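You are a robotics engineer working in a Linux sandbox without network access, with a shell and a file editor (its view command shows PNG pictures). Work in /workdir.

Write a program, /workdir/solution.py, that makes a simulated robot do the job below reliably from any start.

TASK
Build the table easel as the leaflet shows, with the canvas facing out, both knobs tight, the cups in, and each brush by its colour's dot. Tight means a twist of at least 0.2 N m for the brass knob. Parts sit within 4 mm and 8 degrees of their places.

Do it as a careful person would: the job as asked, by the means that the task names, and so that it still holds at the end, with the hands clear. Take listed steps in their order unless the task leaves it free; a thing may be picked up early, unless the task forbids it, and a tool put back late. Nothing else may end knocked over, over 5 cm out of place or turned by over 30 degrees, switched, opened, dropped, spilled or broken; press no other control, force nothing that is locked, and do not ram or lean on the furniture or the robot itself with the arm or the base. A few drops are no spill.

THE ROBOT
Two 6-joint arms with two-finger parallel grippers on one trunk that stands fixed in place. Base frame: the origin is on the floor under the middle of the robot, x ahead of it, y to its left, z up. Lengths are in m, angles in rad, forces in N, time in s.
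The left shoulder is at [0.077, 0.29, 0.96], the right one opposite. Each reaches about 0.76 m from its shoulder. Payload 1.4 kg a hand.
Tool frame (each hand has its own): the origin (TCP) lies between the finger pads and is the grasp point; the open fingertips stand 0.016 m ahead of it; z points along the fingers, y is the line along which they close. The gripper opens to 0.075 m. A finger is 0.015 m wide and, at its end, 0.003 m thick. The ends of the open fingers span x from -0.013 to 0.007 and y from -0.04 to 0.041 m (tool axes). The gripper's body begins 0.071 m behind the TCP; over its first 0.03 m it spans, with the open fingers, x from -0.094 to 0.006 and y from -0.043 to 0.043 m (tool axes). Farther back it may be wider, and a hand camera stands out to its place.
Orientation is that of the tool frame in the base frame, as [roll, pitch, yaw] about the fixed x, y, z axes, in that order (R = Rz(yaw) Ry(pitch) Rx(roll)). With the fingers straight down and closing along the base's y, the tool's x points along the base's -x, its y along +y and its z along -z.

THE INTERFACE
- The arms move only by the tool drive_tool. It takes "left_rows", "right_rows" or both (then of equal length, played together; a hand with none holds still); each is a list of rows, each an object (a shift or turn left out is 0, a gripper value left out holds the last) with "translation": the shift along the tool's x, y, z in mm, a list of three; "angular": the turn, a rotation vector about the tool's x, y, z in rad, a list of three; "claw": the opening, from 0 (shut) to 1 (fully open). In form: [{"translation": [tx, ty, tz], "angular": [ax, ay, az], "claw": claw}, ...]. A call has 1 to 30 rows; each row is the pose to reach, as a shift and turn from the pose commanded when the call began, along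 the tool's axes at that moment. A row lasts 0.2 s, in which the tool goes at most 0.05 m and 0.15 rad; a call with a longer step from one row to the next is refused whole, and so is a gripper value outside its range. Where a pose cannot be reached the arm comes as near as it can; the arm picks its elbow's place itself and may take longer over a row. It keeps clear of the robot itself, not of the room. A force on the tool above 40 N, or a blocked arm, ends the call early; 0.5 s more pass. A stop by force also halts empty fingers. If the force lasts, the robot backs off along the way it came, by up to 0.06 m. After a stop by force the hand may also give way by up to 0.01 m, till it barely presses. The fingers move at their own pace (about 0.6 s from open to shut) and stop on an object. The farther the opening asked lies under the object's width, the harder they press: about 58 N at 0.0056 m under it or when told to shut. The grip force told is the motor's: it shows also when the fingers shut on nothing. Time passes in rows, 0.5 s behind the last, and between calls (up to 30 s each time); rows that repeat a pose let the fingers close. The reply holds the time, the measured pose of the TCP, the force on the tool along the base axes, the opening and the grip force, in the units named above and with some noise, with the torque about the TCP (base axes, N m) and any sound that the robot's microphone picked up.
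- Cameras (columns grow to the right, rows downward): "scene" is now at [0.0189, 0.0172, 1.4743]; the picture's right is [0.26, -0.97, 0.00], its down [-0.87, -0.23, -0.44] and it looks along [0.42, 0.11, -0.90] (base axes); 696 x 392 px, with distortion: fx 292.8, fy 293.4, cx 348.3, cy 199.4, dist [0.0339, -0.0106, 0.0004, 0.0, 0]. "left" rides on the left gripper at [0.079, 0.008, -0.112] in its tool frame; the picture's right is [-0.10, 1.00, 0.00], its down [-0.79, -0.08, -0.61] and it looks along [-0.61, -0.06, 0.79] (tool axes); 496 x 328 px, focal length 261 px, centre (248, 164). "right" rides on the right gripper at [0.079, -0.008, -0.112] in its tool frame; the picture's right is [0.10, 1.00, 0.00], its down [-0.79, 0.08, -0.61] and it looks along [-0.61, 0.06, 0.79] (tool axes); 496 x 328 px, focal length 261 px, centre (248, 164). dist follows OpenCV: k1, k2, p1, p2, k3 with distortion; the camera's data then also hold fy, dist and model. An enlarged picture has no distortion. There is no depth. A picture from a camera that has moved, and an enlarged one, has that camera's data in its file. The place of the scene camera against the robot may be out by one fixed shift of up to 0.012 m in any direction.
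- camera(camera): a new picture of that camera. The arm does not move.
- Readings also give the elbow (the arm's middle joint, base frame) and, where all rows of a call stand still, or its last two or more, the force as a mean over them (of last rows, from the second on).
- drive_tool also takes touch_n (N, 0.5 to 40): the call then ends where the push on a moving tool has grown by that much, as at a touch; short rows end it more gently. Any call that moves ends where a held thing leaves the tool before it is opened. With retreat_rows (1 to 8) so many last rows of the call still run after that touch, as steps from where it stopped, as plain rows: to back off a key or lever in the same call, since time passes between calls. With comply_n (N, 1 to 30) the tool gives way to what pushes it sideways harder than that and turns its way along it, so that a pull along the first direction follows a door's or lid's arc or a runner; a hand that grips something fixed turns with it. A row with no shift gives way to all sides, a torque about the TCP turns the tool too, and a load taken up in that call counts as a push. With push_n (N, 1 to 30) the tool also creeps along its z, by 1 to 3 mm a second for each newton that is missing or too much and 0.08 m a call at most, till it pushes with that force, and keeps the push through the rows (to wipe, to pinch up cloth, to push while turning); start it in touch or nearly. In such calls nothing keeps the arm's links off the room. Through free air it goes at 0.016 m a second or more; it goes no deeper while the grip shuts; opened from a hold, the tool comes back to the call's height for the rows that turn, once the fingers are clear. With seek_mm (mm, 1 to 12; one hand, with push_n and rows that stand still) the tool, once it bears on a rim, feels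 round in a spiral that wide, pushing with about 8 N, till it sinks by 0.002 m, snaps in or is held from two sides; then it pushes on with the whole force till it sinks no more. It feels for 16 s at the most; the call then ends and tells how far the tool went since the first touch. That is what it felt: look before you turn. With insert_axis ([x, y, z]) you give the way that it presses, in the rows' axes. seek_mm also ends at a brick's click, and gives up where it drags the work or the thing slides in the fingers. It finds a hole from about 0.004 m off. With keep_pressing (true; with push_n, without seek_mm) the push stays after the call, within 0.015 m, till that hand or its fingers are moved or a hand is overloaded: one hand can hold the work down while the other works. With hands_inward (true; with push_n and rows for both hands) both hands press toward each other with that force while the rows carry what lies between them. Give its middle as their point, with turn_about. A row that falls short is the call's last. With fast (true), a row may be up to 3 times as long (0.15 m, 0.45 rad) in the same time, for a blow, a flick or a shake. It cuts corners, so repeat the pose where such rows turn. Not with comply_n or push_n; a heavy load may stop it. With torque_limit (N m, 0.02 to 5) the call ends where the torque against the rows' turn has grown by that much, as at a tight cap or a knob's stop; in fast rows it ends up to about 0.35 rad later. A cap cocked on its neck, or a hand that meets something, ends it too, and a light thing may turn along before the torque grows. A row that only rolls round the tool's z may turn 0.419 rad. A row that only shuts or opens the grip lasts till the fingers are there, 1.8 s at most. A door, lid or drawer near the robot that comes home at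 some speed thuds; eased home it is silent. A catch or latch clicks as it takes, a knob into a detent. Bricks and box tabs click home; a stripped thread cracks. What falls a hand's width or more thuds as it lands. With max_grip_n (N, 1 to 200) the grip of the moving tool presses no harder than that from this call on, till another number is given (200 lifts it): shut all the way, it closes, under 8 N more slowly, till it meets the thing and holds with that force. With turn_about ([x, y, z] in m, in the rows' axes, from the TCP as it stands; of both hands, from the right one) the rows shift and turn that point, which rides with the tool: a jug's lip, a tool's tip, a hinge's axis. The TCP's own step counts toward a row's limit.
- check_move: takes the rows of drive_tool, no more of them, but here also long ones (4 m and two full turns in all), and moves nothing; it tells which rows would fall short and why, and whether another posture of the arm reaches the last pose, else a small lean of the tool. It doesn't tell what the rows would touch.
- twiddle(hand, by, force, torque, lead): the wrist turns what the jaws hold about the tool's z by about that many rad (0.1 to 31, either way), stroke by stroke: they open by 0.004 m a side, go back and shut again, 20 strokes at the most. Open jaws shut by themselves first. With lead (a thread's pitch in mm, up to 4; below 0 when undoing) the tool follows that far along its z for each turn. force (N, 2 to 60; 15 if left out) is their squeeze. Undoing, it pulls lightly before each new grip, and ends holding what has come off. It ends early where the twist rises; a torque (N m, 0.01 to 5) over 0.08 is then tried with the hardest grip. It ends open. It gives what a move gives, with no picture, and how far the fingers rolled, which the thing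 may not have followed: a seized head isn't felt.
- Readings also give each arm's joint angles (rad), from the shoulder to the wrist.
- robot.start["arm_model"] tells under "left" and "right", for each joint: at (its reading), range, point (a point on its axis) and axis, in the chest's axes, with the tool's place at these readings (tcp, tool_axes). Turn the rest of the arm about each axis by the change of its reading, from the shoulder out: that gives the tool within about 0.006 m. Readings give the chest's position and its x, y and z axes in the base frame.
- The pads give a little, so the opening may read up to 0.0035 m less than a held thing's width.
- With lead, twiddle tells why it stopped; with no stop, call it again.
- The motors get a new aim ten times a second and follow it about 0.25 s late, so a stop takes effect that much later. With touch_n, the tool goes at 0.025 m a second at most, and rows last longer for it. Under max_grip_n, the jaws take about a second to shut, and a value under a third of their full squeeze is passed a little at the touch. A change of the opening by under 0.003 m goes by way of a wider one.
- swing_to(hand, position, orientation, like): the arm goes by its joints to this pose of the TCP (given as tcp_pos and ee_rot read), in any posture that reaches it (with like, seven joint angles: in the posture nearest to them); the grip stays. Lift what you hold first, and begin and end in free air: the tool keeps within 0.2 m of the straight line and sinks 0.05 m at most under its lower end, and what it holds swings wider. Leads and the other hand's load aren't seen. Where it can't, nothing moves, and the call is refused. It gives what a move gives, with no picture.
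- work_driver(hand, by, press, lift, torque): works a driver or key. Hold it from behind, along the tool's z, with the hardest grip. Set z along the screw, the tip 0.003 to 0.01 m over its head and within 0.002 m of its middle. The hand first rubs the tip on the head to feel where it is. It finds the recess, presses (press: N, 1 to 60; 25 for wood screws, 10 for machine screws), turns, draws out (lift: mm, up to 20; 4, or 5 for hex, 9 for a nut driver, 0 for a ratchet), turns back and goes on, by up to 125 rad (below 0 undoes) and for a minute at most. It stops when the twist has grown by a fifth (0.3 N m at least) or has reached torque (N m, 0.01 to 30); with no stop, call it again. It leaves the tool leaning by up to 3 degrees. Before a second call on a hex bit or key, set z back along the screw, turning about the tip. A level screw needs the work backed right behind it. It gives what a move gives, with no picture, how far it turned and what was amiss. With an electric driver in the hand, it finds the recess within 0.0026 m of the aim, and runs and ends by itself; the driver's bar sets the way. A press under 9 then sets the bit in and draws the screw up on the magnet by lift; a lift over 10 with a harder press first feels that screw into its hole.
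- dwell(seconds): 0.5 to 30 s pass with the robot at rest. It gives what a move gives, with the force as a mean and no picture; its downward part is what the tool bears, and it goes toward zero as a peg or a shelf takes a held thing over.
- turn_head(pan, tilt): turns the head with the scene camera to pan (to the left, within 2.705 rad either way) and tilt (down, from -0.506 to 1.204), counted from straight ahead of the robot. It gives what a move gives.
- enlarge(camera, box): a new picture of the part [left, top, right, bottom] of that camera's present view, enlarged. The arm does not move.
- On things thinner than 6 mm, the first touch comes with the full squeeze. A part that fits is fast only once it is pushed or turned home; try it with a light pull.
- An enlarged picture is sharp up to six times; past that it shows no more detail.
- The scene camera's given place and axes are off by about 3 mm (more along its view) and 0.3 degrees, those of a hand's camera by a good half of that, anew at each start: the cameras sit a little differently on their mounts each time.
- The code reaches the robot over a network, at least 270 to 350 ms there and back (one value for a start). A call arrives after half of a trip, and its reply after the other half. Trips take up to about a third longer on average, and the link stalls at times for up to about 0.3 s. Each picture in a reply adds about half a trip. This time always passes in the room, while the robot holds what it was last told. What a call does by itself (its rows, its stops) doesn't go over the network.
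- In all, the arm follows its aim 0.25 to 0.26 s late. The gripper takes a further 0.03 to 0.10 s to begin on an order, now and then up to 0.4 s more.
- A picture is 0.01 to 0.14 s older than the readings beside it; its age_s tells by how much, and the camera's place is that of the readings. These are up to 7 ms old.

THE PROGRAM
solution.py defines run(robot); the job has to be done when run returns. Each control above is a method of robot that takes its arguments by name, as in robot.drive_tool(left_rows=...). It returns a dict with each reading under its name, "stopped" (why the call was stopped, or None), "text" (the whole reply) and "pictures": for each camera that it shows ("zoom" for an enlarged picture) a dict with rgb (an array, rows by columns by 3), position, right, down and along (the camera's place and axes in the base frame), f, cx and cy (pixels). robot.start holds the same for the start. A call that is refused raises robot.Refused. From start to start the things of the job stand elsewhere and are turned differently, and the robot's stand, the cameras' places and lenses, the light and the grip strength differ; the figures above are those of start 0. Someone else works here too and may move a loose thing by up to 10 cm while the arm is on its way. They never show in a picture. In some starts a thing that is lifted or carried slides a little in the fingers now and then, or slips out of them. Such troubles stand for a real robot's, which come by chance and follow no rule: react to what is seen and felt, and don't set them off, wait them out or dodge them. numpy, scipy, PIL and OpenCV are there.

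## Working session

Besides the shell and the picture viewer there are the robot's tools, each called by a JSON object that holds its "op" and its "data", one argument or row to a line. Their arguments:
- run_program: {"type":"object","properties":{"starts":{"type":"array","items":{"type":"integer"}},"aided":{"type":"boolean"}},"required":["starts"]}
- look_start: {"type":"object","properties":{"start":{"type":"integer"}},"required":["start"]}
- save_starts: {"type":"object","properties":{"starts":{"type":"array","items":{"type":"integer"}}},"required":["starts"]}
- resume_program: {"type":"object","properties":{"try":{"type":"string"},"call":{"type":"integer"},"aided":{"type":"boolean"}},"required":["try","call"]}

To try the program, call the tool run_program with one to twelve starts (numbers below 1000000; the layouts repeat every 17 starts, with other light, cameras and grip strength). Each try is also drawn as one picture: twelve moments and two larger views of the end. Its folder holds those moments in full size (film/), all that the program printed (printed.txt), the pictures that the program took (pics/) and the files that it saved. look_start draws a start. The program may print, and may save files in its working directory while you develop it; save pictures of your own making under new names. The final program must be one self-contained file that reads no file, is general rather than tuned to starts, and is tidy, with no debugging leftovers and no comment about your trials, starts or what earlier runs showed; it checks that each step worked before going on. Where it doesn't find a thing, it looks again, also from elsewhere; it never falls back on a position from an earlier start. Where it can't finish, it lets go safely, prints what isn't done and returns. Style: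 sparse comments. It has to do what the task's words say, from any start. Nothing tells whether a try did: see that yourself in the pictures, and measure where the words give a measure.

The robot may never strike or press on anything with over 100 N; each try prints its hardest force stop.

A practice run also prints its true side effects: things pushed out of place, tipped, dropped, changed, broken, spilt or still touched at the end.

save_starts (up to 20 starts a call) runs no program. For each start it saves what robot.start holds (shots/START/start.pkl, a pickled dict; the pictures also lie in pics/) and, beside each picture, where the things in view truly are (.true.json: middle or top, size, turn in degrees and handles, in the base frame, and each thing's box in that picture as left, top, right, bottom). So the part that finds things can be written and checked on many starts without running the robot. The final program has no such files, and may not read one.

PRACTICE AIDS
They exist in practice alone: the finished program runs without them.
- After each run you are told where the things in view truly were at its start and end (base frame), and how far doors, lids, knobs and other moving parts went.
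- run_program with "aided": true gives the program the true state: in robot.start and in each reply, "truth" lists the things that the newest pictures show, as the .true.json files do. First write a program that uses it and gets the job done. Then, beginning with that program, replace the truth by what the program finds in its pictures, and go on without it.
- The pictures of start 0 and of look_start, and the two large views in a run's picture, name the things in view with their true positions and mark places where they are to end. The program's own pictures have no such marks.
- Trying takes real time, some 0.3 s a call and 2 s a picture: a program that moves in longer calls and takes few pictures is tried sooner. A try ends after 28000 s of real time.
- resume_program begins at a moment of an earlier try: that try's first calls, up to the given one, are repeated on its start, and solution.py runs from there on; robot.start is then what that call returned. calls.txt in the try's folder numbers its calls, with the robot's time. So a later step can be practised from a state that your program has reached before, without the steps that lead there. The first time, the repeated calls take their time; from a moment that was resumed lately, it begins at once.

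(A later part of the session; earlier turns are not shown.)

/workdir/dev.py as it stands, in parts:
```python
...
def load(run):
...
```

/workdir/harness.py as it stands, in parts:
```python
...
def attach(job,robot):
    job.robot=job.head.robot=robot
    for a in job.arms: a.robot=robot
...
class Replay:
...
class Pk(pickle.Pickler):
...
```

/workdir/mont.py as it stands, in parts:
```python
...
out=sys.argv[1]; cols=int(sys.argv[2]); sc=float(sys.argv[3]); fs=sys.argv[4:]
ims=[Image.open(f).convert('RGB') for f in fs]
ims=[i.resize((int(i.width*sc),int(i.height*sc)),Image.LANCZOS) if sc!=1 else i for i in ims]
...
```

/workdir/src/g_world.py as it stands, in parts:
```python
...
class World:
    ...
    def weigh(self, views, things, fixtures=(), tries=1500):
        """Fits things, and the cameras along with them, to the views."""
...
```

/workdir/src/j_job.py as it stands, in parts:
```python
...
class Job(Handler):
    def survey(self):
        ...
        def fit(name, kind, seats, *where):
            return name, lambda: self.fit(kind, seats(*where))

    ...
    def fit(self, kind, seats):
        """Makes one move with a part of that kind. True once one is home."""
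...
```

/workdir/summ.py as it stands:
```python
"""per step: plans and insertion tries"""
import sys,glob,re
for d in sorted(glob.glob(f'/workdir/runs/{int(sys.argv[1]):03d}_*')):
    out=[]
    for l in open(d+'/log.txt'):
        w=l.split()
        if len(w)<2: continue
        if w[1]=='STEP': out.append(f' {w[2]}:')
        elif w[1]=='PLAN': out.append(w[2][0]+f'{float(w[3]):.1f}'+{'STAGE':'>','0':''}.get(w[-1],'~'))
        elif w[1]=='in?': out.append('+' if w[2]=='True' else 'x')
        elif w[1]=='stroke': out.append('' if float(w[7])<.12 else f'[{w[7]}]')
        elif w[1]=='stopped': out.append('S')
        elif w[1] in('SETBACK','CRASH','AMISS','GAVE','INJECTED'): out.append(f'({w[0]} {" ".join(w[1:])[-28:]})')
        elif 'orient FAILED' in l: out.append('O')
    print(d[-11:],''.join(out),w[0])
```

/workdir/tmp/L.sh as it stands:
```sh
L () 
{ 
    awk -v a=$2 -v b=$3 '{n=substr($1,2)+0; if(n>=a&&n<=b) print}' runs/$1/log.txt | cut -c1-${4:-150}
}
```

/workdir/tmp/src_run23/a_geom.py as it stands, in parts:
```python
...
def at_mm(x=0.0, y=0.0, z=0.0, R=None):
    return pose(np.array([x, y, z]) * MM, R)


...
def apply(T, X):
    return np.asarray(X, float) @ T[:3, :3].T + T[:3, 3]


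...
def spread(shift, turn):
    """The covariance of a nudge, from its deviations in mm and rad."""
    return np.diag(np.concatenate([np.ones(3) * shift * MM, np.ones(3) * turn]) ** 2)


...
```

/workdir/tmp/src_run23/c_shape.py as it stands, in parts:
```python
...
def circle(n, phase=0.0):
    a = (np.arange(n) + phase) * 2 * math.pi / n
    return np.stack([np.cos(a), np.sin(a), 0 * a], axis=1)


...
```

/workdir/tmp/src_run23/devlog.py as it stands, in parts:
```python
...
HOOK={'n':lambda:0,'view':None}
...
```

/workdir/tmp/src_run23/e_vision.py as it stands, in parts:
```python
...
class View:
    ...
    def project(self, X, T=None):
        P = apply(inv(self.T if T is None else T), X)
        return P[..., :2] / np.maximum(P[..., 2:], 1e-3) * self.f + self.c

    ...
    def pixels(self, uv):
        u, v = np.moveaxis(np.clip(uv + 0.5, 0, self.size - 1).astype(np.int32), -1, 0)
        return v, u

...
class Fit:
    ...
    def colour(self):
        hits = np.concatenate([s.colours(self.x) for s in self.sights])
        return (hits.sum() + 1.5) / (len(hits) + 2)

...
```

```bash
cd /workdir; . tmp/L.sh; python summ.py 24; L 024_start42 0 70 190 | head -90
```

```text
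024_start28  0: 1:l1.5(#59 ght [19.1 6.8 172.8] w 19.00)(#66 the held thing left the tool)l1.6+ 2:r1.5+ 3:l2.8+ 4:l2.5+ 5:r2.3+ 6:l2.8(#262 e [-62.5 161.9 319.4] w 0.00)(#266 the held thing left the tool)l4.9+ 7:r3.9+ 8:l2.5+ 9:l1.5+ 10:l1.8OxO+ 11:S[0.14][0.42][0.42] 12:r1.8(#582 b [38.3 -366.1 240.6] w 0.00)(#586 the held thing left the tool)(#644 K right knob no grasp serves)(#646 K right knob no grasp serves)(#648 K right knob no grasp serves)(#650 K right knob no grasp serves)r5.8>l1.7+l1.0+(#799 GAVE UP right knob) 13:[0.40][0.42] 14:l1.2+ 15:r1.3(#859 [-103.6 -162.0 119.7] w 0.00)(#863 the held thing left the tool)l2.6>l1.3+ 16:r2.2+ 17:r2.1+ 18:r1.8+ 19:r1.7+ 20:(#1075 AMISS knob) #1077
024_start29  0: 1:r1.3x+l1.3+ 2:r1.2+ 3:l2.9+ 4:r2.7>(#216  [-125.4 -280.3 37.5] w 0.00)(#220 the held thing left the tool)r3.2>r2.4x+ 5:r2.7>r3.0>(#351 CK right peg no grasp serves)(#352 CK right peg no grasp serves)(#353 CK right peg no grasp serves)(#354 CK right peg no grasp serves)(#355 CK right peg no grasp serves)(#356 CK right peg no grasp serves)(#356 GAVE UP right peg) #362
024_start42  0: 1:l1.3(#54 right it is not where it was)r1.5(#81 eft upright the grasp missed)l1.6(#112 eft upright the grasp missed)r1.7(#157 eft upright the grasp missed)r1.8(#180 right it is not where it was)l2.0+ 2:(#236 ight upright no grasp serves)(#237 ight upright no grasp serves)(#238 ight upright no grasp serves)(#239 ight upright no grasp serves)(#240 ight upright no grasp serves)(#241 ight upright no grasp serves)(#242 ight upright no grasp serves)(#243 ight upright no grasp serves)(#243 GAVE UP right upright) #250
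024_start44  0: 1:r1.4+ 2:r1.3+ 3:l2.1+ 4:r2.7>r2.9>l2.6+ 5:r2.7>(#260  [-84.4 -140.6 217.4] w 0.00)(#264 the held thing left the tool)(#280 CK right peg no grasp serves)(#281 CK right peg no grasp serves)(#282 CK right peg no grasp serves)(#283 CK right peg no grasp serves)(#284 CK right peg no grasp serves)(#285 CK right peg no grasp serves)(#286 CK right peg no grasp serves)(#286 GAVE UP right peg) #288
#5 kit 0.74 [423.5 52.8 744.6] 0.40
#6   orient scene 978 0.83 1.06 [1.6 -1.3 1.4 -1.2 2.3 5.0]
#7   orient scene 811 0.79 0.52 [0.4 -1.3 1.0 1.5 0.9 0.5]
#8   orient scene 1444 0.79 0.20 [0.3 0.1 0.2 -0.1 0.4 -0.2]
#9   follow canvas s249:0.84/-0.3 col 0.78 x2 0.45 [0.5 0.4 -0.0 -1.4 -1.6 0.2]
#10   follow ledge s385:0.98/-0.1 col 0.91 x2 0.00 [-0.0 -0.0 0.0 -0.4 0.1 0.0]
#11   follow clamp s316:0.99/-0.0 col 0.96 x2 0.00 [-0.1 -0.1 0.1 0.5 0.3 0.1]
#12   follow rail s293:0.96/-0.0 col 0.92 x2 0.07 [0.0 -0.0 -0.1 -11.4 -0.1 0.0]
#13   follow red s84:0.69/0.3 col 0.95 x2 0.98 [0.2 0.3 0.3 -1.8 8.6 0.0]
#14   follow yellow s84:0.72/-0.5 col 0.96 x2 0.55 [-0.1 0.3 0.1 1.0 8.5 0.0]
#15   follow green s83:0.82/-0.2 col 0.95 x2 0.35 [0.5 0.2 0.1 -2.0 -1.1 -0.0]
#16   follow blue s85:0.61/-0.5 col 0.86 x2 0.79 [-0.3 -0.1 0.2 -4.5 11.1 -0.0]
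#17   follow upright s202:0.70/-0.3 col 0.95 x2 0.55 [-0.2 1.0 0.1 4.7 3.7 -4.6]
#18 follow FAILED upright s195:0.42/0.4 col 0.75 x2 2.82 [0.0 0.0 0.0 0.0 0.0 0.0]
#20 follow UNSURE upright s61:0.51/-0.0 col 0.92 x2 0.00 [0.0 0.0 0.0 0.0 0.0 0.0]
#22   follow upright s189:0.53/-0.1 col 0.75 x2 1.55 [5.6 -2.0 0.8 -13.1 -35.0 9.0]
#23   follow brace s303:0.99/-0.0 col 0.55 x2 0.07 [-0.0 -0.1 0.1 -10.9 0.1 -0.0]
#24   follow cup s119:0.88/0.1 col 0.97 x2 0.01 [-0.1 0.1 0.2 0.0 -0.1 0.0]
#25   follow cup s108:0.76/-0.1 col 0.98 x2 0.30 [-2.0 1.2 -0.5 34.7 59.4 -0.1]
#26   follow knob s76:0.80/0.4 col 0.97 x2 0.06 [-0.2 0.3 0.6 5.0 1.3 0.1]
#27   follow knob s66:0.93/-0.2 col 0.89 x2 0.00 [0.0 0.0 0.0 -0.4 -0.8 0.0]
#28   follow peg s62:0.93/0.0 col 0.98 x2 0.01 [0.1 -0.1 -0.2 0.0 0.0 0.0]
#29   follow peg s62:0.93/0.0 col 0.94 x2 0.01 [0.1 -0.1 -0.2 0.0 -0.7 0.0]
#30   orient scene 1266 0.97 0.66 [0.0 0.2 0.0 -0.3 0.3 -0.1]
#30 dots [1.5 62.6 111.3 206.3] ('red', 'yellow', 'green', 'blue')
#33 fingers 173 0.56 [-0.5 0.2 2.9 -6.4 -0.1 0.3]
#33   orient left 341 0.94 2.18 [-1.8 2.1 -4.5 -21.8 -28.8 24.8]
#33   follow ledge l124:0.96/-0.6 col 0.97 x2 0.50 [-0.3 -0.3 0.7 -3.2 -0.2 -0.3]
#33   follow clamp l97:0.98/0.2 col 0.95 x2 0.10 [0.2 0.2 -0.5 -0.9 -1.5 -0.9]
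#33   follow rail l104:0.84/-1.2 col 0.85 x2 1.05 [0.8 1.1 -1.5 10.9 -4.3 -2.3]
#33   follow brace l118:0.70/-2.3 col 0.85 x2 5.00 [-2.2 -1.7 4.7 -13.7 9.3 2.6]
#36 fingers 173 0.59 [-0.4 -0.1 3.0 -9.1 -0.6 -0.0]
#36   orient left 814 0.89 10.61 [-1.1 -1.0 0.7 7.0 -3.1 -1.7]
#36 follow UNSURE upright l18:0.43/0.8 col 0.79 x2 1.03 [0.0 0.0 0.0 0.0 0.0 0.0]
#36   follow cup l19:0.76/0.4 col 0.91 x2 1.71 [-1.3 0.9 2.9 -0.9 -0.8 -0.0]
#42 fingers 170 0.63 [1.1 -1.3 3.9 -4.6 1.1 -0.3]
#42   orient right 748 0.90 5.22 [5.1 -3.3 -1.6 -20.2 3.5 66.2]
#42   follow knob r28:0.89/0.1 col 0.98 x2 0.11 [0.1 -0.1 -0.1 1.3 -1.7 -0.0]
#42   follow peg r17:0.98/0.3 col 0.98 x2 0.16 [-0.4 0.3 1.0 -0.0 2.0 -0.9]
#42   follow peg r25:0.94/0.1 col 0.90 x2 0.05 [-0.2 0.1 0.5 -0.0 1.1 -0.3]
#45 fingers 175 0.60 [1.0 -1.7 3.9 -7.6 1.4 -0.4]
#45   orient right 920 0.90 4.03 [-0.6 1.2 -0.5 -7.5 -4.6 3.6]
#45   follow cup r45:0.93/-0.1 col 0.82 x2 0.05 [0.1 -0.0 -0.4 0.7 0.4 -0.0]
#48 TRUTH 18 upright:[2.6 19.0 1.0] tilt 3/0 dyaw -37 rail:[1.1 0.7 -1.7] tilt 1/0 dyaw 0 knob:[-0.1 0.7 1.4] tilt 1/0 dyaw -117
#48 STEP 0 board within reach real 90 cpu 16
#48 distance 421.25
#48 STEP 1 left upright real 90 cpu 16
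#49   orient scene 707 0.88 0.84 [0.5 0.2 0.1 -0.1 0.2 -0.1]
#49   follow base s415:0.94/-0.3 col 0.40 x2 0.00 [0.0 0.0 -0.0 0.0 0.0 -0.1]
#49   orient scene 2115 0.88 2.94 [0.3 -0.1 0.1 0.0 0.3 0.1]
#49   follow upright s78:0.57/-0.1 col 0.85 x2 0.02 [-0.1 0.1 -0.0 0.6 0.6 -0.2]
#49   follow knob s30:0.88/0.0 col 0.97 x2 0.03 [-0.1 0.0 0.0 -3.0 1.3 -0.0]
#49 PLAN left 1.26 [-1.7 0.0 131.0] z [8.7 0.1 -5.0] jaws 36.00 seat 0.00 0
#49   route 99
#53   orient left 434 0.82 6.23 [-9.3 1.0 -6.0 14.7 16.3 -7.2]
#53 follow FAILED upright l74:0.68/-1.4 col 0.50 x2 17.83 [0.0 0.0 0.0 0.0 0.0 0.0]
#53      true [0.0 -190.0 114.0] err [2.6 19.1 1.0] tilt 3.0/0 dyaw -37.8
#54 follow FAILED upright s43:0.29/0.6 col 0.75 x2 11.08 [0.0 0.0 0.0 0.0 0.0 0.0]
#54 SETBACK left upright it is not where it was
#55   orient scene 436 0.90 0.17 [0.1 0.1 0.1 -0.1 0.1 -0.4]
#55   follow base s63:0.95/-0.1 col 0.83 x2 0.01 [0.0 -0.0 -0.0 0.0 0.0 -0.0]
#55   orient scene 925 0.87 1.15 [0.0 0.0 0.1 -0.1 0.1 0.1]
#55   follow knob s30:0.90/-0.0 col 0.97 x2 0.01 [-0.0 0.0 0.1 0.8 1.2 0.0]
#55   route 41
#59   orient scene 1341 0.87 1.28 [0.1 0.1 0.1 -0.0 0.2 -0.1]
#60   orient scene 1285 0.91 2.14 [0.0 -0.1 0.1 0.2 0.1 0.1]
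#61   orient scene 2270 0.88 1.07 [0.1 0.0 0.0 -0.1 0.2 0.0]
#62 follow UNSURE upright s210:0.51/-0.1 col 0.85 x2 0.01 [0.0 0.0 0.0 0.0 0.0 0.0]
#65 follow UNSURE upright s81:0.50/0.2 col 0.93 x2 0.50 [0.0 0.0 0.0 0.0 0.0 0.0]
#66   follow upright s194:0.52/-0.1 col 0.85 x2 0.17 [0.2 -0.1 -0.6 -2.9 -7.8 10.2]
#69   orient right 649 0.91 5.84 [1.5 -1.9 0.2 -5.3 -6.9 -2.2]
```

```bash
cd /workdir; ls runs/024_start42/ov | head -30 | tr '\n' ' '; ls runs/024_start42/pics | head -40 | tr '\n' ' '; cat > tmp/v.py <<'E'
from harness import *
C=load('24_42')
for n in (17,18,62): cv2.imwrite(f'tmp/p{n}.png',list(C[n][2]['pictures'].values())[0]['rgb'][:,:,::-1])
E
./py tmp/v.py; python mont.py tmp/m.png 2 1.3 tmp/p18.png runs/024_start42/ov/0022s.png runs/024_start42/ov/0049s.png runs/024_start42/ov/0053l.png; sed -n '1,/^class Fit/p' src/e_vision.py
```

```text
0009s.png 0010s.png 0011s.png 0012s.png 0013s.png 0014s.png 0015s.png 0016s.png 0017s.png 0022s.png 0023s.png 0024s.png 0025s.png 0026s.png 0027s.png 0028s.png 0029s.png 0033l.png 0036l.png 0042r.png 0045r.png 0049s.png 0053l.png 0054s.png 0055s.png 0066s.png 0070r.png 0071s.png 0077r.png 0082s.png 000_left.json 000_left.png 000_right.json 000_right.png 000_scene.json 000_scene.png 006_scene.json 006_scene.png 007_zoom.json 007_zoom.png 008_zoom.json 008_zoom.png 009_zoom.json 009_zoom.png 010_zoom.json 010_zoom.png 011_zoom.json 011_zoom.png 012_zoom.json 012_zoom.png 014_zoom.json 014_zoom.png 015_zoom.json 015_zoom.png 016_zoom.json 016_zoom.png 017_zoom.json 017_zoom.png 018_zoom.json 018_zoom.png 019_zoom.json 019_zoom.png 021_zoom.json 021_zoom.png 022_zoom.json 022_zoom.png 023_zoom.json 023_zoom.png 024_zoom.json 024_zoom.png from d_models import *  #dev


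# ---------------------------------------------------------------- pictures and edge fitting

GAMMA = 2.0
LINEAR = (255 * (np.arange(256) / 255) ** GAMMA).astype(np.float32)
MIX = np.array([[0.3, 0.5, 0.2], [0.8, -0.8, 0], [0.25, 0.25, -0.5]], np.float32)


PAINTS = {  # hue, saturation and value, once the mat has been balanced to MAT_COLOUR
    'pink': ((312, 359), (0.22, 1), (50, 999)), 'teal': ((166, 196), (0.35, 1), (30, 999)),
    'walnut': ((0, 48), (0.17, 0.62), (15, 128)), 'white': ((0, 360), (0, 0.14), (105, 999)),
    'brass': ((35, 68), (0.55, 1), (35, 200)), 'wood': ((24, 44), (0.26, 0.63), (55, 999)),
    'red': ((-14, 17), (0.5, 1), (50, 999)), 'yellow': ((46, 66), (0.55, 1), (85, 999)),
    'green': ((75, 128), (0.4, 1), (40, 999)), 'blue': ((198, 240), (0.35, 1), (45, 999))}
MAT_COLOUR = np.array([105, 130, 115])


class View:
    """A picture without distortion. It is placed where its eye is now believed to be."""

    def __init__(self, picture, eye):
        self.eye, self.rgb = eye, np.ascontiguousarray(picture['rgb'], np.uint8)
        self.f, self.c = picture['f'], np.array([picture['cx'], picture['cy']]) - 0.5
        if picture.get('dist') is not None:
            K = np.array([[self.f, 0, self.c[0]], [0, picture.get('fy', self.f), self.c[1]], [0, 0, 1]])
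            square = np.array([[self.f, 0, self.c[0]], [0, self.f, self.c[1]], [0, 0, 1]])
            self.rgb = cv2.undistort(self.rgb, K, np.array(picture['dist'], float), None, square)
        u, _, vt = np.linalg.svd(np.array([picture['right'], picture['down'], picture['along']], float).T)
        self.told = pose(picture['position'], u @ vt)
        self.size = np.array(self.rgb.shape[1::-1])
        self._tones = self._distances = self._hsv = None

    @property
    def T(self):
        return self.eye.camera

    def project(self, X, T=None):
        P = apply(inv(self.T if T is None else T), X)
        return P[..., :2] / np.maximum(P[..., 2:], 1e-3) * self.f + self.c

    def inside(self, uv, margin=3):
        return ((uv > margin) & (uv < self.size - 1 - margin)).all(-1)

    def ray(self, uv):
        uv = (np.asarray(uv, float) - self.c) / self.f
        return unit(np.concatenate([uv, np.ones_like(uv[..., :1])], -1) @ self.T[:3, :3].T)

    def on_level(self, uv, z):
        ray = self.ray(uv)
        return self.T[:3, 3] + ray * (z - self.T[2, 3]) / np.minimum(ray[..., 2:], -1e-3)

    def painted(self, paint):
        if self._hsv is None:
            balanced = cv2.GaussianBlur((self.rgb * self.eye.gains).astype(np.float32), (0, 0), 0.8)
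            self._hsv = cv2.cvtColor(balanced, cv2.COLOR_RGB2HSV)
        (h0, h1), (s0, s1), (v0, v1) = PAINTS[paint]
        if self.eye.name != 'scene':  # the hand shades what its camera sees
            h0, h1, s0, s1, v0 = h0 - 6, h1 + 6, s0 - 0.05, s1 + 0.05, 0.45 * v0
        h, s, v = np.moveaxis(self._hsv, 2, 0)
        return ((h - h0) % 360 <= h1 - h0) & (s >= s0) & (s <= s1) & (v >= v0) & (v <= v1)

    def pixels(self, uv):
        u, v = np.moveaxis(np.clip(uv + 0.5, 0, self.size - 1).astype(np.int32), -1, 0)
        return v, u

    def tones(self):
        """Brightness and two colour differences, in linear light."""
        if self._tones is None:
            self._tones = cv2.transform(cv2.GaussianBlur(LINEAR[self.rgb], (0, 0), 0.7), MIX)
        return self._tones

    def distances(self):
        """For eight directions, each pixel's distance from the nearest edge that runs that way."""
        if self._distances is None:
            tones = cv2.transform(cv2.GaussianBlur(self.rgb.astype(np.float32), (0, 0), 1.0), MIX)
            gx, gy = cv2.Sobel(tones, -1, 1, 0), cv2.Sobel(tones, -1, 0, 1)
            best = (gx * gx + gy * gy).argmax(2)[..., None]
            scale = 1000 / (tones[..., 0] + 50)
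            gx, gy = (np.take_along_axis(g, best, 2)[..., 0] * scale for g in (gx, gy))
            edge = cv2.Canny(gx.astype(np.int16), gy.astype(np.int16), 130, 220, L2gradient=True) > 0
            way = np.arctan2(gy, gx) / math.pi * 8
            maps = [edge & (np.abs((way - k + 4) % 8 - 4) < 0.95) for k in range(8)]
            self._distances = np.stack([cv2.distanceTransform((~m).astype(np.uint8), cv2.DIST_L2, 3) for m in maps])
            self._distances[:, [0, -1], :] = self._distances[:, :, [0, -1]] = 99
            np.minimum(self._distances, 99, out=self._distances)
        return self._distances

    def crossings(self, uv, normal, reach):
        """Along each normal: the offsets of the edges met and their strengths (0 to 1)."""
        d = np.arange(-reach - 2, reach + 3, dtype=np.float32)
        line = 0
        for t in (-1.5, 0, 1.5):
            p = uv + t * normal[:, ::-1] * [1, -1]
            xy = (p[:, None] + d[None, :, None] * normal[:, None]).astype(np.float32)
            line = line + cv2.remap(self.tones(), xy, None, cv2.INTER_LINEAR, borderMode=cv2.BORDER_REPLICATE) / 3
        g = np.linalg.norm(line[:, 2:] - line[:, :-2], axis=2)
        a, b, c = g[:, :-2], g[:, 1:-1], g[:, 2:]
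        peak = (b > a) & (b >= c)
        offset = d[2:-2] + np.where(peak, (c - a) / np.maximum(2 * (2 * b - a - c), 1e-6), 0)
        level = (np.maximum(line[:, 2:-2, 0], 0.5) / 255) ** (1 / GAMMA)
        contrast = (b / (GAMMA * level ** (GAMMA - 1) * (255 * level + 50) * 0.07)) ** 3
        return offset, peak * contrast / (1 + contrast)


def unhidden(eye, X, blockers):
    keep = np.ones(len(X), bool)
    for shape, T, grow in blockers:
        if keep.any():
            back = inv(T)
            keep[keep] = ~shape.hides(apply(back, eye), apply(back, X[keep]), grow)
    return keep


def in_the_way(eye, middle, radius, blockers):
    """Those blockers that may stand between the eye and a ball."""
    if not blockers:
        return []
    offsets = np.array([apply(T, s.middle) for s, T, _ in blockers]) - eye
    ray = middle - eye
    along = np.clip(offsets @ ray / (ray @ ray), 0, 1)
    apart = np.linalg.norm(offsets - along[:, None] * ray, axis=1) - along * radius
    return [b for b, d in zip(blockers, apart) if d < b[0].radius + 0.015]


def way_of(normal):
    return np.round(np.arctan2(normal[:, 1], normal[:, 0]) / math.pi * 8).astype(int) % 8


class Sight:
    """A shape in a view. The unknowns x (unit normal beforehand) nudge it by moves @ x, the camera by sways @ x.
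    Riders are blockers that are given in the camera's frame."""

    def __init__(self, view, shape, T, moves, sways, blockers=(), riders=(), thing=None):
        self.view, self.shape, self.T, self.moves, self.sways = view, shape, T, moves, sways
        self.blockers = in_the_way(view.T[:3, 3], apply(T, shape.middle), shape.radius, blockers)
        self.riders, self.thing = riders, thing

    def shown(self, X, C):
        keep = self.view.inside(self.view.project(X, C)) & ((X - C[:3, 3]) @ C[:3, 2] > 0.03)
        keep[keep] = unhidden(C[:3, 3], X[keep], [(s, C @ T, grow) for s, T, grow in self.riders] + self.blockers)
        return keep

    def colours(self, x):
        """For each painted spot in sight, whether the picture has its colour."""
        C, T = nudged(self.view.T, self.sways @ x), nudged(self.T, self.moves @ x)
        eye = apply(inv(T), C[:3, 3])
        X, normal = self.shape.spots[:, :3], self.shape.spots[:, 3:]
        keep = ((unit(eye - X) * normal).sum(1) > 0.4) & ~self.shape.hides(eye, X, -0.3 * MM)
        keep &= self.shown(apply(T, X), C)
        X, paints = apply(T, X[keep]), self.shape.paints[keep]
        hits = [self.view.painted(p)[self.view.pixels(self.view.project(X[paints == p], C))] for p in set(paints)]
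        return np.concatenate(hits + [[]])

    def prepare(self, x, step):
        view = self.view
        C, T = nudged(view.T, self.sways @ x), nudged(self.T, self.moves @ x)
        eye = C[:3, 3]
        X, tangent, index = self.shape.sample(apply(inv(T), eye), step / view.f)
        X, tangent = apply(T, X), tangent @ T[:3, :3].T
        keep = self.shown(X, C)
        self.X, tangent, self.index = X[keep], tangent[keep] @ C[:3, :3], index[keep]
        P = (self.X - eye) @ C[:3, :3]
        flat = P[:, :2] / P[:, 2:]
        self.uv = flat * view.f + view.c
        self.normal = unit(tangent[:, :2] - flat * tangent[:, 2:])[:, ::-1] * [1, -1]
        faces = self.shape.edges[self.index]
        outward = unit(faces[:, 6:9] + faces[:, 9:12]) @ T[:3, :3].T * np.hypot(0.15 * MM, 0.3 * P[:, 2:] / view.f)
        rates, self.swell = [], 0
        for k in (0, 1):
            g = (C[:3, k] - flat[:, k:k + 1] * C[:3, 2]) * view.f / P[:, 2:]
            self.swell = self.swell + (g * outward).sum(1) * self.normal[:, k]
            rates.append(np.hstack([g, np.cross(self.X - T[:3, 3], g)]) @ self.moves
                         - np.hstack([g, np.cross(self.X - eye, g)]) @ self.sways)
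        self.rates = np.stack(rates, 1)
        self.J = (self.rates * self.normal[:, :, None]).sum(1)
        sight = apply(inv(T), eye) - faces[:, :3]
        bevel = (np.minimum((faces[:, 6:9] * sight).sum(1), (faces[:, 9:12] * sight).sum(1)) > 0) & (faces[:, 13] >= 0)
        shared = np.bincount(self.index)[self.index] * np.where(bevel, 0.8, 0.03)
        self.trust = 1 / (0.8 + len(P) / 150 + shared)


def search(sights, x, rng, tries=1500):
    """Coarse search for the unknowns, by annealed sampling on the edge maps. Gives distinct candidates."""
    for s in sights:
        s.prepare(x, 5)
    total = sum(len(s.uv) for s in sights)
    if total < 6:
        return [x]
    stride = total // 260 + 1
    parts = []
    for s in sights:
        if len(s.uv):
            way = way_of(s.normal[::stride])
            parts.append((s.view, s.uv[::stride].astype(np.float32), s.rates[::stride].astype(np.float32), way))
    count = sum(len(p[1]) for p in parts)
    J = np.vstack([s.J for s in sights])
    gains, basis = np.linalg.eigh(J.T @ J / len(J))
    gains = np.sqrt(np.maximum(gains, 1e-9))

    def score(xs, width):
        hits = 0
        for view, uv, rates, way in parts:
            d = (xs - x).T.astype(np.float32)
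            u = np.clip(uv[:, :1] + rates[:, 0] @ d + 0.5, 0, view.size[0] - 1).astype(np.int32)
            v = np.clip(uv[:, 1:] + rates[:, 1] @ d + 0.5, 0, view.size[1] - 1).astype(np.int32)
            hits = hits + (1 / (1 + (view.distances()[way[:, None], v, u] / width) ** 2)).sum(0)
        return hits / count - 0.004 * (xs * xs).sum(1)

    width = float(np.clip(gains.max() / 4, 2, 9))
    xs = x + (rng.normal(size=(tries, len(x))) * np.where(gains > width / 2, 1.3, 0.3)) @ basis.T
    xs[0] = x
    while True:
        xs = xs[np.argsort(-score(xs, width))[:300]]
        seen = (xs @ basis) * gains
        chosen, free = [], np.ones(len(xs), bool)
        while free.any() and len(chosen) < 12:
            chosen.append(int(free.argmax()))
            free &= np.linalg.norm(seen - seen[chosen[-1]], axis=1) > max(width * 0.7, 2)
        xs = xs[chosen]
        if width < 1.6:
            return list(xs[:3])
        steps = rng.normal(size=(len(xs), 50, len(x))) * np.minimum(0.35 * width / gains, 0.6)
        steps[:, 0] = 0
        xs = (xs[:, None] + steps @ basis.T).reshape(-1, len(x))
        width *= 0.75


def refine(sights, x, widths=(3.0, 1.5, 0.9), step=4):
    """Robust least squares on the edges near the outline. Gives x, its covariance and a score.
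    In each sight the shape may look a little swollen or shrunk."""
    n, score = len(x), 0.0
    x = np.append(x, np.zeros(len(sights)))
    H = np.eye(len(x))
    for width in widths:
        found = []
        for s, own in zip(sights, np.eye(len(sights))):
            s.prepare(x[:n], step)
            s.match = np.zeros(len(s.uv))
            if len(s.uv):
                found.append((s, np.hstack([s.J, np.outer(s.swell, own)]),
                              *s.view.crossings(s.uv, s.normal, int(2.5 * width + 2))))
        if not found:
            break
        J, offset, strength = (np.vstack([f[k] for f in found]) for k in (1, 2, 3))
        trust = np.concatenate([s.trust for s, *_ in found])
        start = x * (np.arange(len(x)) < n)
        for w in (width, width, 0.8 * width, 0.7 * width):
            miss = offset - (J @ (x - start))[:, None]
            like = strength * np.exp(-0.5 * (miss / w) ** 2)
            share = like / (like.sum(1, keepdims=True) + 0.15)
            H = np.eye(len(x)) + (J.T * (share.sum(1) * trust)) @ J
            x = x + np.linalg.solve(H, J.T @ ((share * miss).sum(1) * trust) - x)
        match = (np.minimum(2 * strength, 1) * np.exp(-0.5 * (offset - (J @ (x - start))[:, None]) ** 2)).max(1)
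        score = match.mean() - 0.004 * x @ x
        for s, b in zip(sights, x[n:]):  #dev
            s.b = b  #dev
        for s, *_ in found:
            s.match, match = match[:len(s.J)], match[len(s.J):]
    return x[:n], np.linalg.inv(H)[:n, :n], score


class Fit:
```

View /workdir/tmp/m.png

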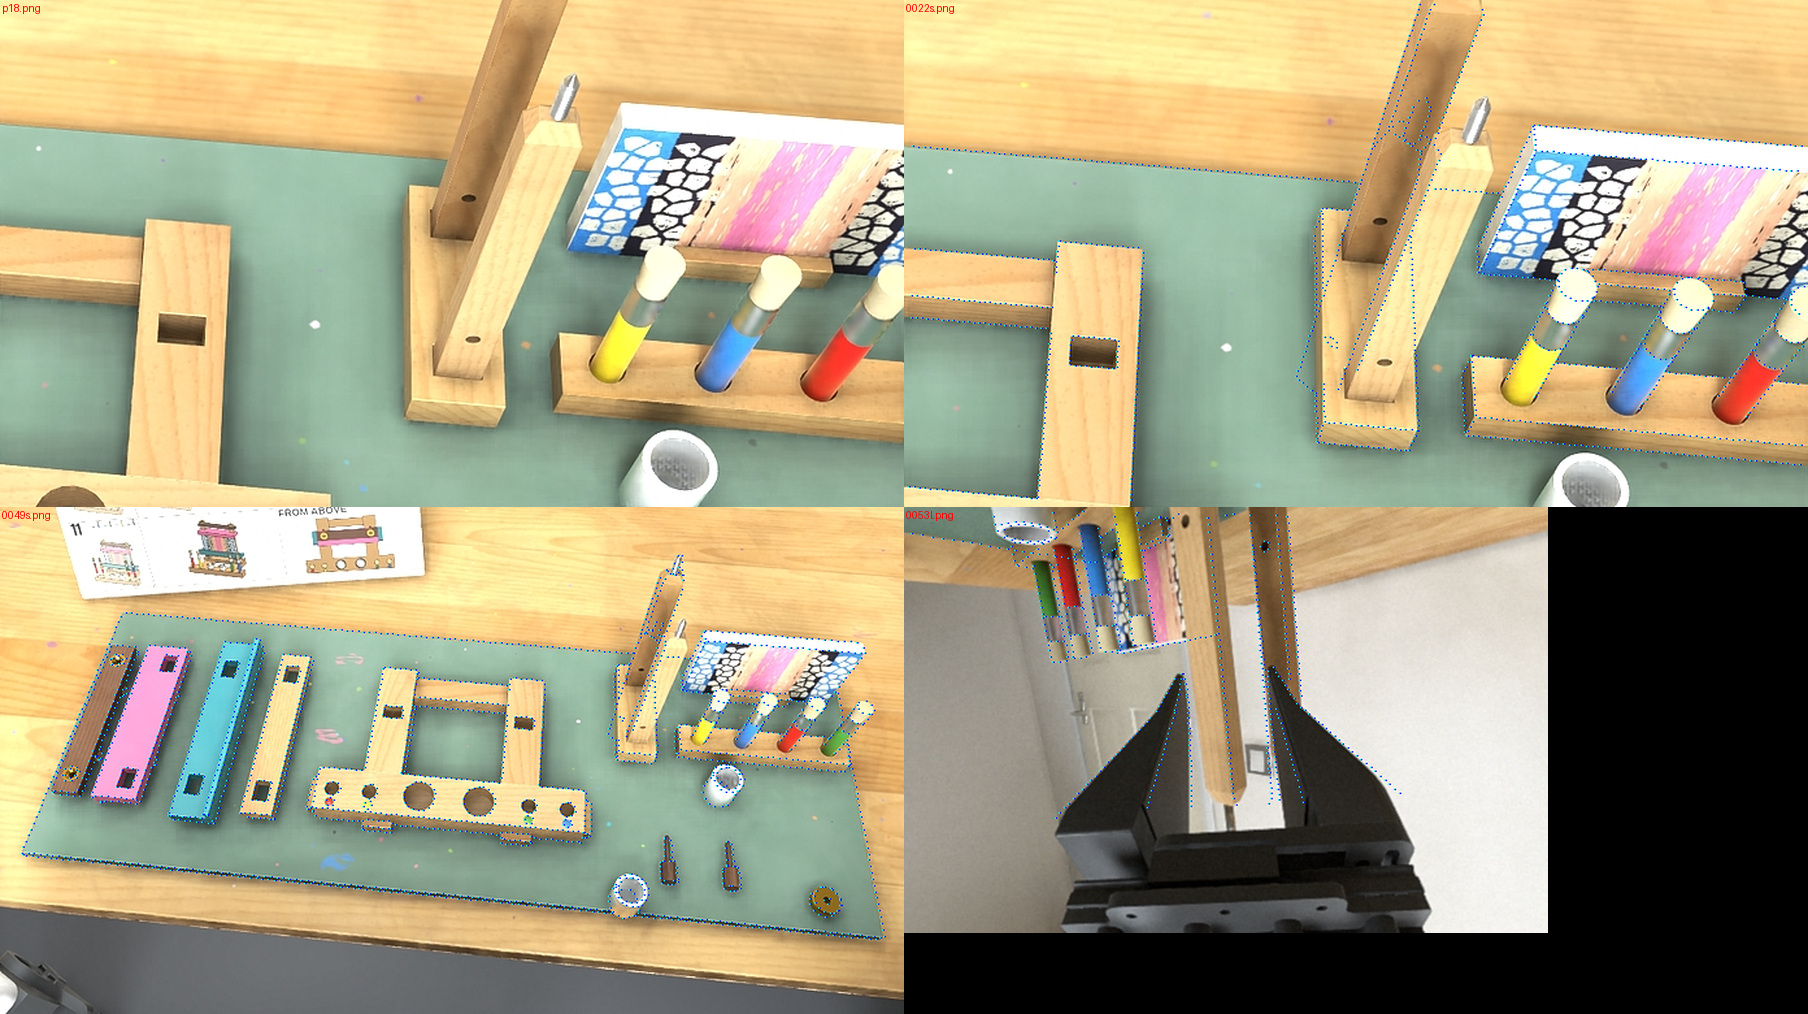

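```bash
cd /workdir; grep -n "def upright" -A16 src/d_models.py; cat > tmp/grab0.py <<'E'
"""replays the survey and saves the state before each follow"""
from harness import *
import io
follow=World.follow
for run in sys.argv[1:]:
    R=Replay(run); out=[]
    devlog.HOOK.update(n=lambda:R.n,file=io.StringIO())
    def spy(s,thing,views,tries=1500,least=.5):
        if tries==1500 and thing.kind!='base':
            attach(s,None); f=io.BytesIO()
            for v in views+[s.head.whole]+[a.whole for a in s.arms]: v._tones=v._distances=v._hsv=None
            Pk(f).dump((s,thing,views,least)); attach(s,R)
            out.append((R.n,f.getvalue(),[(v.n,R.C[v.n][2].get('truth') or []) for v in views]))
        return follow(s,thing,views,tries,least)
    World.follow=spy
    try: Job(R).survey()
    except AssertionError as e: print('div',e)
    pickle.dump(out,open(f'/workdir/tmp/grab0_{run}.pkl','wb')); print(run,len(out))
E
./py tmp/grab0.py 24_42; cat > tmp/pm.py <<'E'
from harness import *
D=pickle.load(open(sys.argv[1],'rb')); ims=[]
for n,b,tr in D:
    if str(n) not in sys.argv[2:]: continue
    j,t,vs,least=pickle.loads(b); fit=j.weigh(vs,[t]); print(n,t.kind,fit.count,fit.match,fit.x@fit.x)
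    for s in fit.sights:
        if not len(s.uv): continue
        sc=3; im=cv2.resize(s.view.rgb,None,fx=sc,fy=sc,interpolation=cv2.INTER_CUBIC)
        for (u,v),m in zip(((s.uv+.5)*sc-.5).round().astype(int),s.match): cv2.circle(im,(int(u),int(v)),1,(int(255*(1-m)),0,int(255*m)),-1)
        lo=np.maximum(s.uv.min(0)*sc-40,0).astype(int); hi=(s.uv.max(0)*sc+40).astype(int)
        cv2.imwrite(f'tmp/q{len(ims)}.png',im[lo[1]:hi[1],lo[0]:hi[0],::-1]); ims.append(f'tmp/q{len(ims)}.png')
os.system(f'python mont.py tmp/m.png 3 1 '+' '.join(ims))
E
./py tmp/pm.py tmp/grab0_24_42.pkl 16 17 18
```

```text
64:def upright_shape():
65-    levels = ((5.3, 8.3, 0), (6.9, 9.9, 3), (6.9, 9.9, 195), (3.2, 6.2, SHOULDER))
66-    s = Shape().hull([(i * x, j * y, z) for x, y, z in levels for i in (-1, 1) for j in (-1, 1)], 'wood')
67-    s.lathe([(2.9, SHOULDER), (2.9, 223), (0.7, STUD_TIP)], rims=())
68-    return s.ring((-7, 0, PEG_HOLE), 3.1, -EX).ring((7, 0, PEG_HOLE), 3.1, EX).done()
69-
70-
71-def peg_shape():
72-    head = [p for z in (-19.4, 0) for p in circle(8, 0.5) * 7 / math.cos(math.pi / 8) + EZ * z]
73-    s = Shape().hull(head).lathe([(2.9, 0), (2.9, 25), (1.5, 28)], 'walnut', rims=())
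74-    for n, z in itertools.product(circle(8), (-15, -10, -5)):
75-        s.spot((7 * n + EZ * z) * MM, n, 'walnut')
76-    return s.done()
77-
78-
79-def cup_shape():
80-    s = Vessel(12).lathe([(14.2, 0), (15, 2), (15, 40)], 'white').ring((0, 0, 40), 11.8).ring((0, 0, 5), 11.8)
24_42 19
16 blue 85 0.6111388621975821 0.7891519771608458
17 upright 202 0.699037102383264 0.5471390870763202
18 upright 195 0.41769135166980725 2.8201021173023517
```

View /workdir/tmp/m.png

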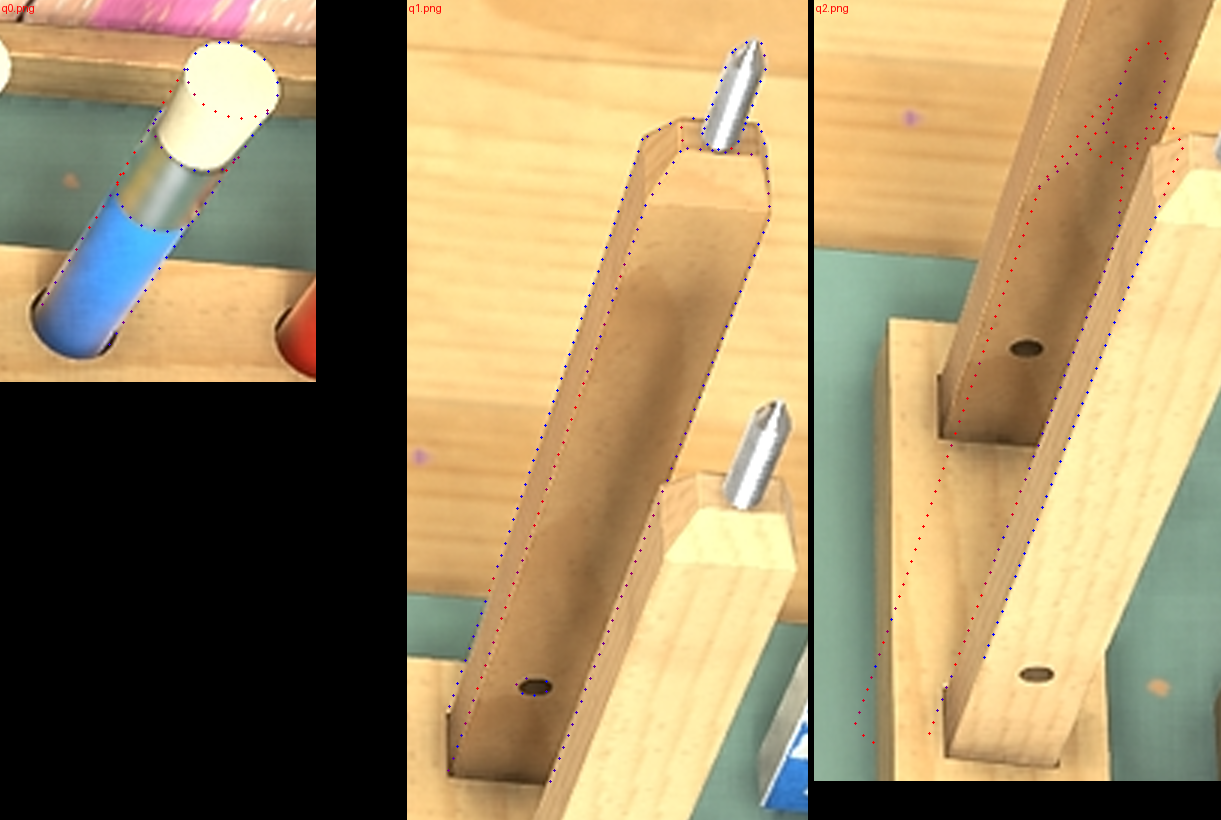

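```bash
cd /workdir; cat > tmp/v.py <<'E'
from harness import *
D=pickle.load(open('tmp/grab0_24_42.pkl','rb'))
for n,b,tr in D:
    if n!=18: continue
    j,t,vs,least=pickle.loads(b); t.put(j.kit@at_mm(0,-190),spread(1,.015)); fit=j.weigh(vs,[t]); print(fit.count,fit.match,fit.colour(),j.head.gains)
    v=vs[0]; px=v.pixels(v.project(apply(t.T,np.array([(-7,0,z) for z in (40,100,150,180)])*MM))); print(v.rgb[px],v._hsv[px])
E
./py tmp/v.py; ls shots; sed -n 1,63p src/d_models.py; sed -n 79,160p src/d_models.py
```

```text
196 0.852793251453665 0.35 [0.7554 0.7738 0.7718]
[[255 220 156]
 [255 239 174]
 [255 235 168]
 [255 230 163]] [[ 40.7744   0.3825 192.4485]
 [ 51.2268   0.3105 192.5712]
 [ 49.3672   0.3272 192.2586]
 [ 46.9469   0.3462 192.4462]]
0
1
10
11
12
13
14
15
16
2
3
4
5
6
7
8
9
from c_shape import *  #dev


# ---------------------------------------------------------------- the kit and the robot
# The easel's frame: origin on the mat between the mortises, x to the back, y to the left.
# Every part is drawn as it sits in the finished easel; the peg points along its own z.

POSTS = (70, -70)
BASE_TOP = 27.8
CUP_HOLES = [(-92.7, y) for y in (30, -30)]
BRUSH_HOLES = [(-92.7, y) for y in (118, 80, -80, -118)]
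DOT_X = -107.4
PEG_HOLE, SHOULDER, RAIL_TOP, THREAD, STUD_TIP = 53, 205, 214.8, 5.8, 228
MORTISE_DEPTH, WELL_DEPTH, LEDGE_AT = 22.8, 19.8, 60
MAT_THICK, REST_HEIGHT = 8.7, 10
TIGHT = 0.27  # N m, with a margin over the 0.2 asked for
BRUSH_COLOURS = ('red', 'yellow', 'green', 'blue')
ROUND = ('cup', 'knob', 'peg', *BRUSH_COLOURS)
BARS = ('brace', 'ledge', 'clamp', 'rail')
WEIGHTS = {'upright': 0.4, 'brace': 0.4, 'ledge': 0.7, 'clamp': 0.6, 'rail': 0.3, 'canvas': 0.6, 'knob': 0.4, 'cup': 0.3}


def base_shape():
    s = Shape().box((-114.7, -70.7), span(270), (0, BASE_TOP), 'wood').box((25.3, 50.1), span(102), (0, 19.3))
    for y in POSTS:
        s.box((-70.7, 54.8), span(38, y), (0, BASE_TOP), 'wood').slot(0, y, BASE_TOP, 14.2, 20.3)
    for x, y in CUP_HOLES:
        s.ring((x, y, BASE_TOP), 15.5)
    for x, y in BRUSH_HOLES:
        s.ring((x, y, BASE_TOP), 7.4).ring((DOT_X, y, BASE_TOP + 0.3), 4.4)
    return s.done()


def fence_shape():
    s = Shape()
    for k in (-1, 1):
        s.box((-123.3, -115.9), span(29.6, 70 * k), (0, 11.4)).box((-109.5, -75), span(7.6, 139.6 * k), (0, 11.4))
    return s.done()


def rests_shape():
    s = Shape()
    for x, y in itertools.product((-70, 10), (190, 260, 330, 390)):
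        s.box(span(7.8, x), span(27.8, y), (0, REST_HEIGHT))
    return s.done()


def bar_shape(xs, length, paint, lip=None):
    s = Shape().box(xs, span(length), (0, 11.8), paint)
    if lip:
        s.box((xs[0], xs[0] + 5), span(length), lip, paint)
    for y in POSTS:
        s.slot(0, y, 11.8, 15.7, 21.7).slot(0, y, 0, 15.7, 21.7, -1)
    return s.done()


def rail_shape():
    s = Shape().box(span(27.7), span(179.7), (0, 9.8), 'walnut')
    for y in POSTS:
        s.ring((0, y, 9.8), 8.5).ring((0, y, 9.8), 5.6)
    return s.done()


def cup_shape():
    s = Vessel(12).lathe([(14.2, 0), (15, 2), (15, 40)], 'white').ring((0, 0, 40), 11.8).ring((0, 0, 5), 11.8)
    for p in circle(16):
        s.spot((13.4 * p + EZ * 40) * MM, EZ, 'white')
    return s.done()


def knob_shape():
    s = Shape().lathe([(12.9, 5), (12.9, 13), (12, 14)], rims=(0, 2)).lathe([(8, 0), (8, 5)], rims=(0,))
    for p in circle(16):
        s.spot((8 * p + EZ * 14) * MM, EZ, 'brass')
        s.spot((10.5 * p + EZ * 5) * MM, -EZ, 'brass')
        s.spot((12.9 * p + EZ * 9) * MM, p, 'brass')
    return s.ring((0, 0, 14), 3.2).ring((0, 0, 0), 3.2, -EZ).done()


def brush_shape(colour):
    s = Shape().lathe([(5.5, 0), (6.9, 3), (6.9, 66)], colour, rims=(0,))
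    return s.lathe([(7.2, 66), (7.2, 88)], rims=(0,)).lathe([(7.55, 88), (7.55, 106)]).done()


def canvas_shape():
    s = Shape().box(span(12.9), span(159.2), (0, 99.5))
    for y, z in itertools.product((-10, 0, 10), (20, 35, 50, 65, 80)):
        s.spot(np.array([-6.45, y, z]) * MM, -EX, 'pink')
        s.spot(np.array([6.45, y, z]) * MM, EX, 'white')
    for y in range(-70, 71, 20):
        s.spot(np.array([0, y, 99.5]) * MM, EZ, 'white')
    return s.done()


SHAPES = {
    'base': base_shape(), 'upright': upright_shape(), 'peg': peg_shape(), 'cup': cup_shape(), 'knob': knob_shape(),
    'canvas': canvas_shape(), 'rail': rail_shape(), 'brace': bar_shape(span(31.8), 189.6, 'wood'),
    'ledge': bar_shape((-27.8, 15.8), 209.6, 'teal', (11.8, 23.6)),
    'clamp': bar_shape((-30, 15.8), 183.8, 'pink', (-6.8, 0)),
    **{colour: brush_shape(colour) for colour in BRUSH_COLOURS}}
MAT = Shape(60).box((-179.8, 119.3), span(838.8), (-MAT_THICK, 0)).done()
PROPS = [fence_shape(), rests_shape()]
RACKS = [Shape().box((-19.7, 89.8), span(39.8, -190), (0, 19.6)).done(),
         Shape().box((-9.9, 20.1), (-409.6, -235), (0, 17.7)).done(),
         Shape().box((64.5, 72.2), span(69.6, -325), (0, 14.4)).box((87.8, 95.5), span(69.6, -325), (0, 14.4)).done()]
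TABLE = Shape(2000).block((-260, 600), (-700, 1200), (-60, -MAT_THICK)).done()
LEAFLET = Shape(100).block((135, 250), (-60, 520), (0, 240)).done()
TRUNK = (Shape(100).block((-100, 163), span(880), (600, 858)).rod((-30, 0, 858), (-30, 0, 1550), 70)
         .rod((65, 300, 858), (65, 300, 1000), 55).rod((65, -300, 858), (65, -300, 1000), 55).done())


def finger_shape(side):
    s = Shape(5)
    levels = [(16, -5.5, 5.5, 0, 2), (-12, -30.5, 6, 0, 7.5), (-57, -70, 6, 2.5, 28)]
    for pair in zip(levels, levels[1:]):
        s.hull([(x, side * y, z) for z, *xs, y0, y1 in pair for x in xs for y in (y0, y1)])
    s.solid([(x, side * y, z) for x, z in ((-45, -30), (-94, -52), (-94, -70), (-45, -70)) for y in (2, 21)])
    return s.block((-45, 6) if side < 0 else (-94, -45), (side * 2, side * 36), (-72, -57)).block((-94, 6), (2 * side, 28 * side), (-70, -57)).done()


def camera_shape(side):
    lean = rot(EZ * 0.1 * side) @ rot(EY * -0.66)
    s = Shape(6).rod((-20, 2 * side, -120), (85, 8 * side, -122), 5, 4)
    s.solid(np.array(list(itertools.product((-12, 12), repeat=3))) @ lean.T + (87, 8.7 * side, -122))
    return s.done()


OPENING = 0.075
FINGERS = {side: finger_shape(side) for side in (-1, 1)}
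CAMERAS = {side: camera_shape(side) for side in (-1, 1)}
PALM = (Shape(12).block((-94, 6), span(86), (-91, -60)).block((-93, -70), span(26), (-110, -90))
        .rod((-44, 0, -90), (-44, 0, -190), 28.5).done())
WRIST = (Shape(12).rod((28, 0, -74), (92, 0, -74), 31).block((-15, 45), span(76), (-45, 20))
         .block((28, 72), span(60), (-74, -20)).done())
FOREARM = (Shape(30).block((0, 245), span(56), span(56, 58)).block((-30, 90), span(90), (-30, 85))
           .rod((245, -35, 60), (245, 35, 60), 31).done())
```

{"op": "save_starts", "data": {
  "starts": [200,201,202,203,204,205,206,207,208,209,210,211,212,213,214,215,216,217,218,219]
}}

```text
shots/200: start.pkl, pics/000_scene.true.json, pics/000_right.true.json, pics/000_left.true.json
shots/201: start.pkl, pics/000_scene.true.json, pics/000_right.true.json, pics/000_left.true.json
shots/202: start.pkl, pics/000_scene.true.json, pics/000_right.true.json, pics/000_left.true.json
shots/203: start.pkl, pics/000_scene.true.json, pics/000_right.true.json, pics/000_left.true.json
shots/204: start.pkl, pics/000_scene.true.json, pics/000_right.true.json, pics/000_left.true.json
shots/205: start.pkl, pics/000_scene.true.json, pics/000_right.true.json, pics/000_left.true.json
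shots/206: start.pkl, pics/000_scene.true.json, pics/000_right.true.json, pics/000_left.true.json
shots/207: start.pkl, pics/000_scene.true.json, pics/000_right.true.json, pics/000_left.true.json
shots/208: start.pkl, pics/000_scene.true.json, pics/000_right.true.json, pics/000_left.true.json
shots/209: start.pkl, pics/000_scene.true.json, pics/000_right.true.json, pics/000_left.true.json
shots/210: start.pkl, pics/000_scene.true.json, pics/000_right.true.json, pics/000_left.true.json
shots/211: start.pkl, pics/000_scene.true.json, pics/000_right.true.json, pics/000_left.true.json
shots/212: start.pkl, pics/000_scene.true.json, pics/000_right.true.json, pics/000_left.true.json
shots/213: start.pkl, pics/000_scene.true.json, pics/000_right.true.json, pics/000_left.true.json
shots/214: start.pkl, pics/000_scene.true.json, pics/000_right.true.json, pics/000_left.true.json
shots/215: start.pkl, pics/000_scene.true.json, pics/000_right.true.json, pics/000_left.true.json
shots/216: start.pkl, pics/000_scene.true.json, pics/000_right.true.json, pics/000_left.true.json
shots/217: start.pkl, pics/000_scene.true.json, pics/000_right.true.json, pics/000_left.true.json
shots/218: start.pkl, pics/000_scene.true.json, pics/000_right.true.json, pics/000_left.true.json
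shots/219: start.pkl, pics/000_scene.true.json, pics/000_right.true.json, pics/000_left.true.json
```

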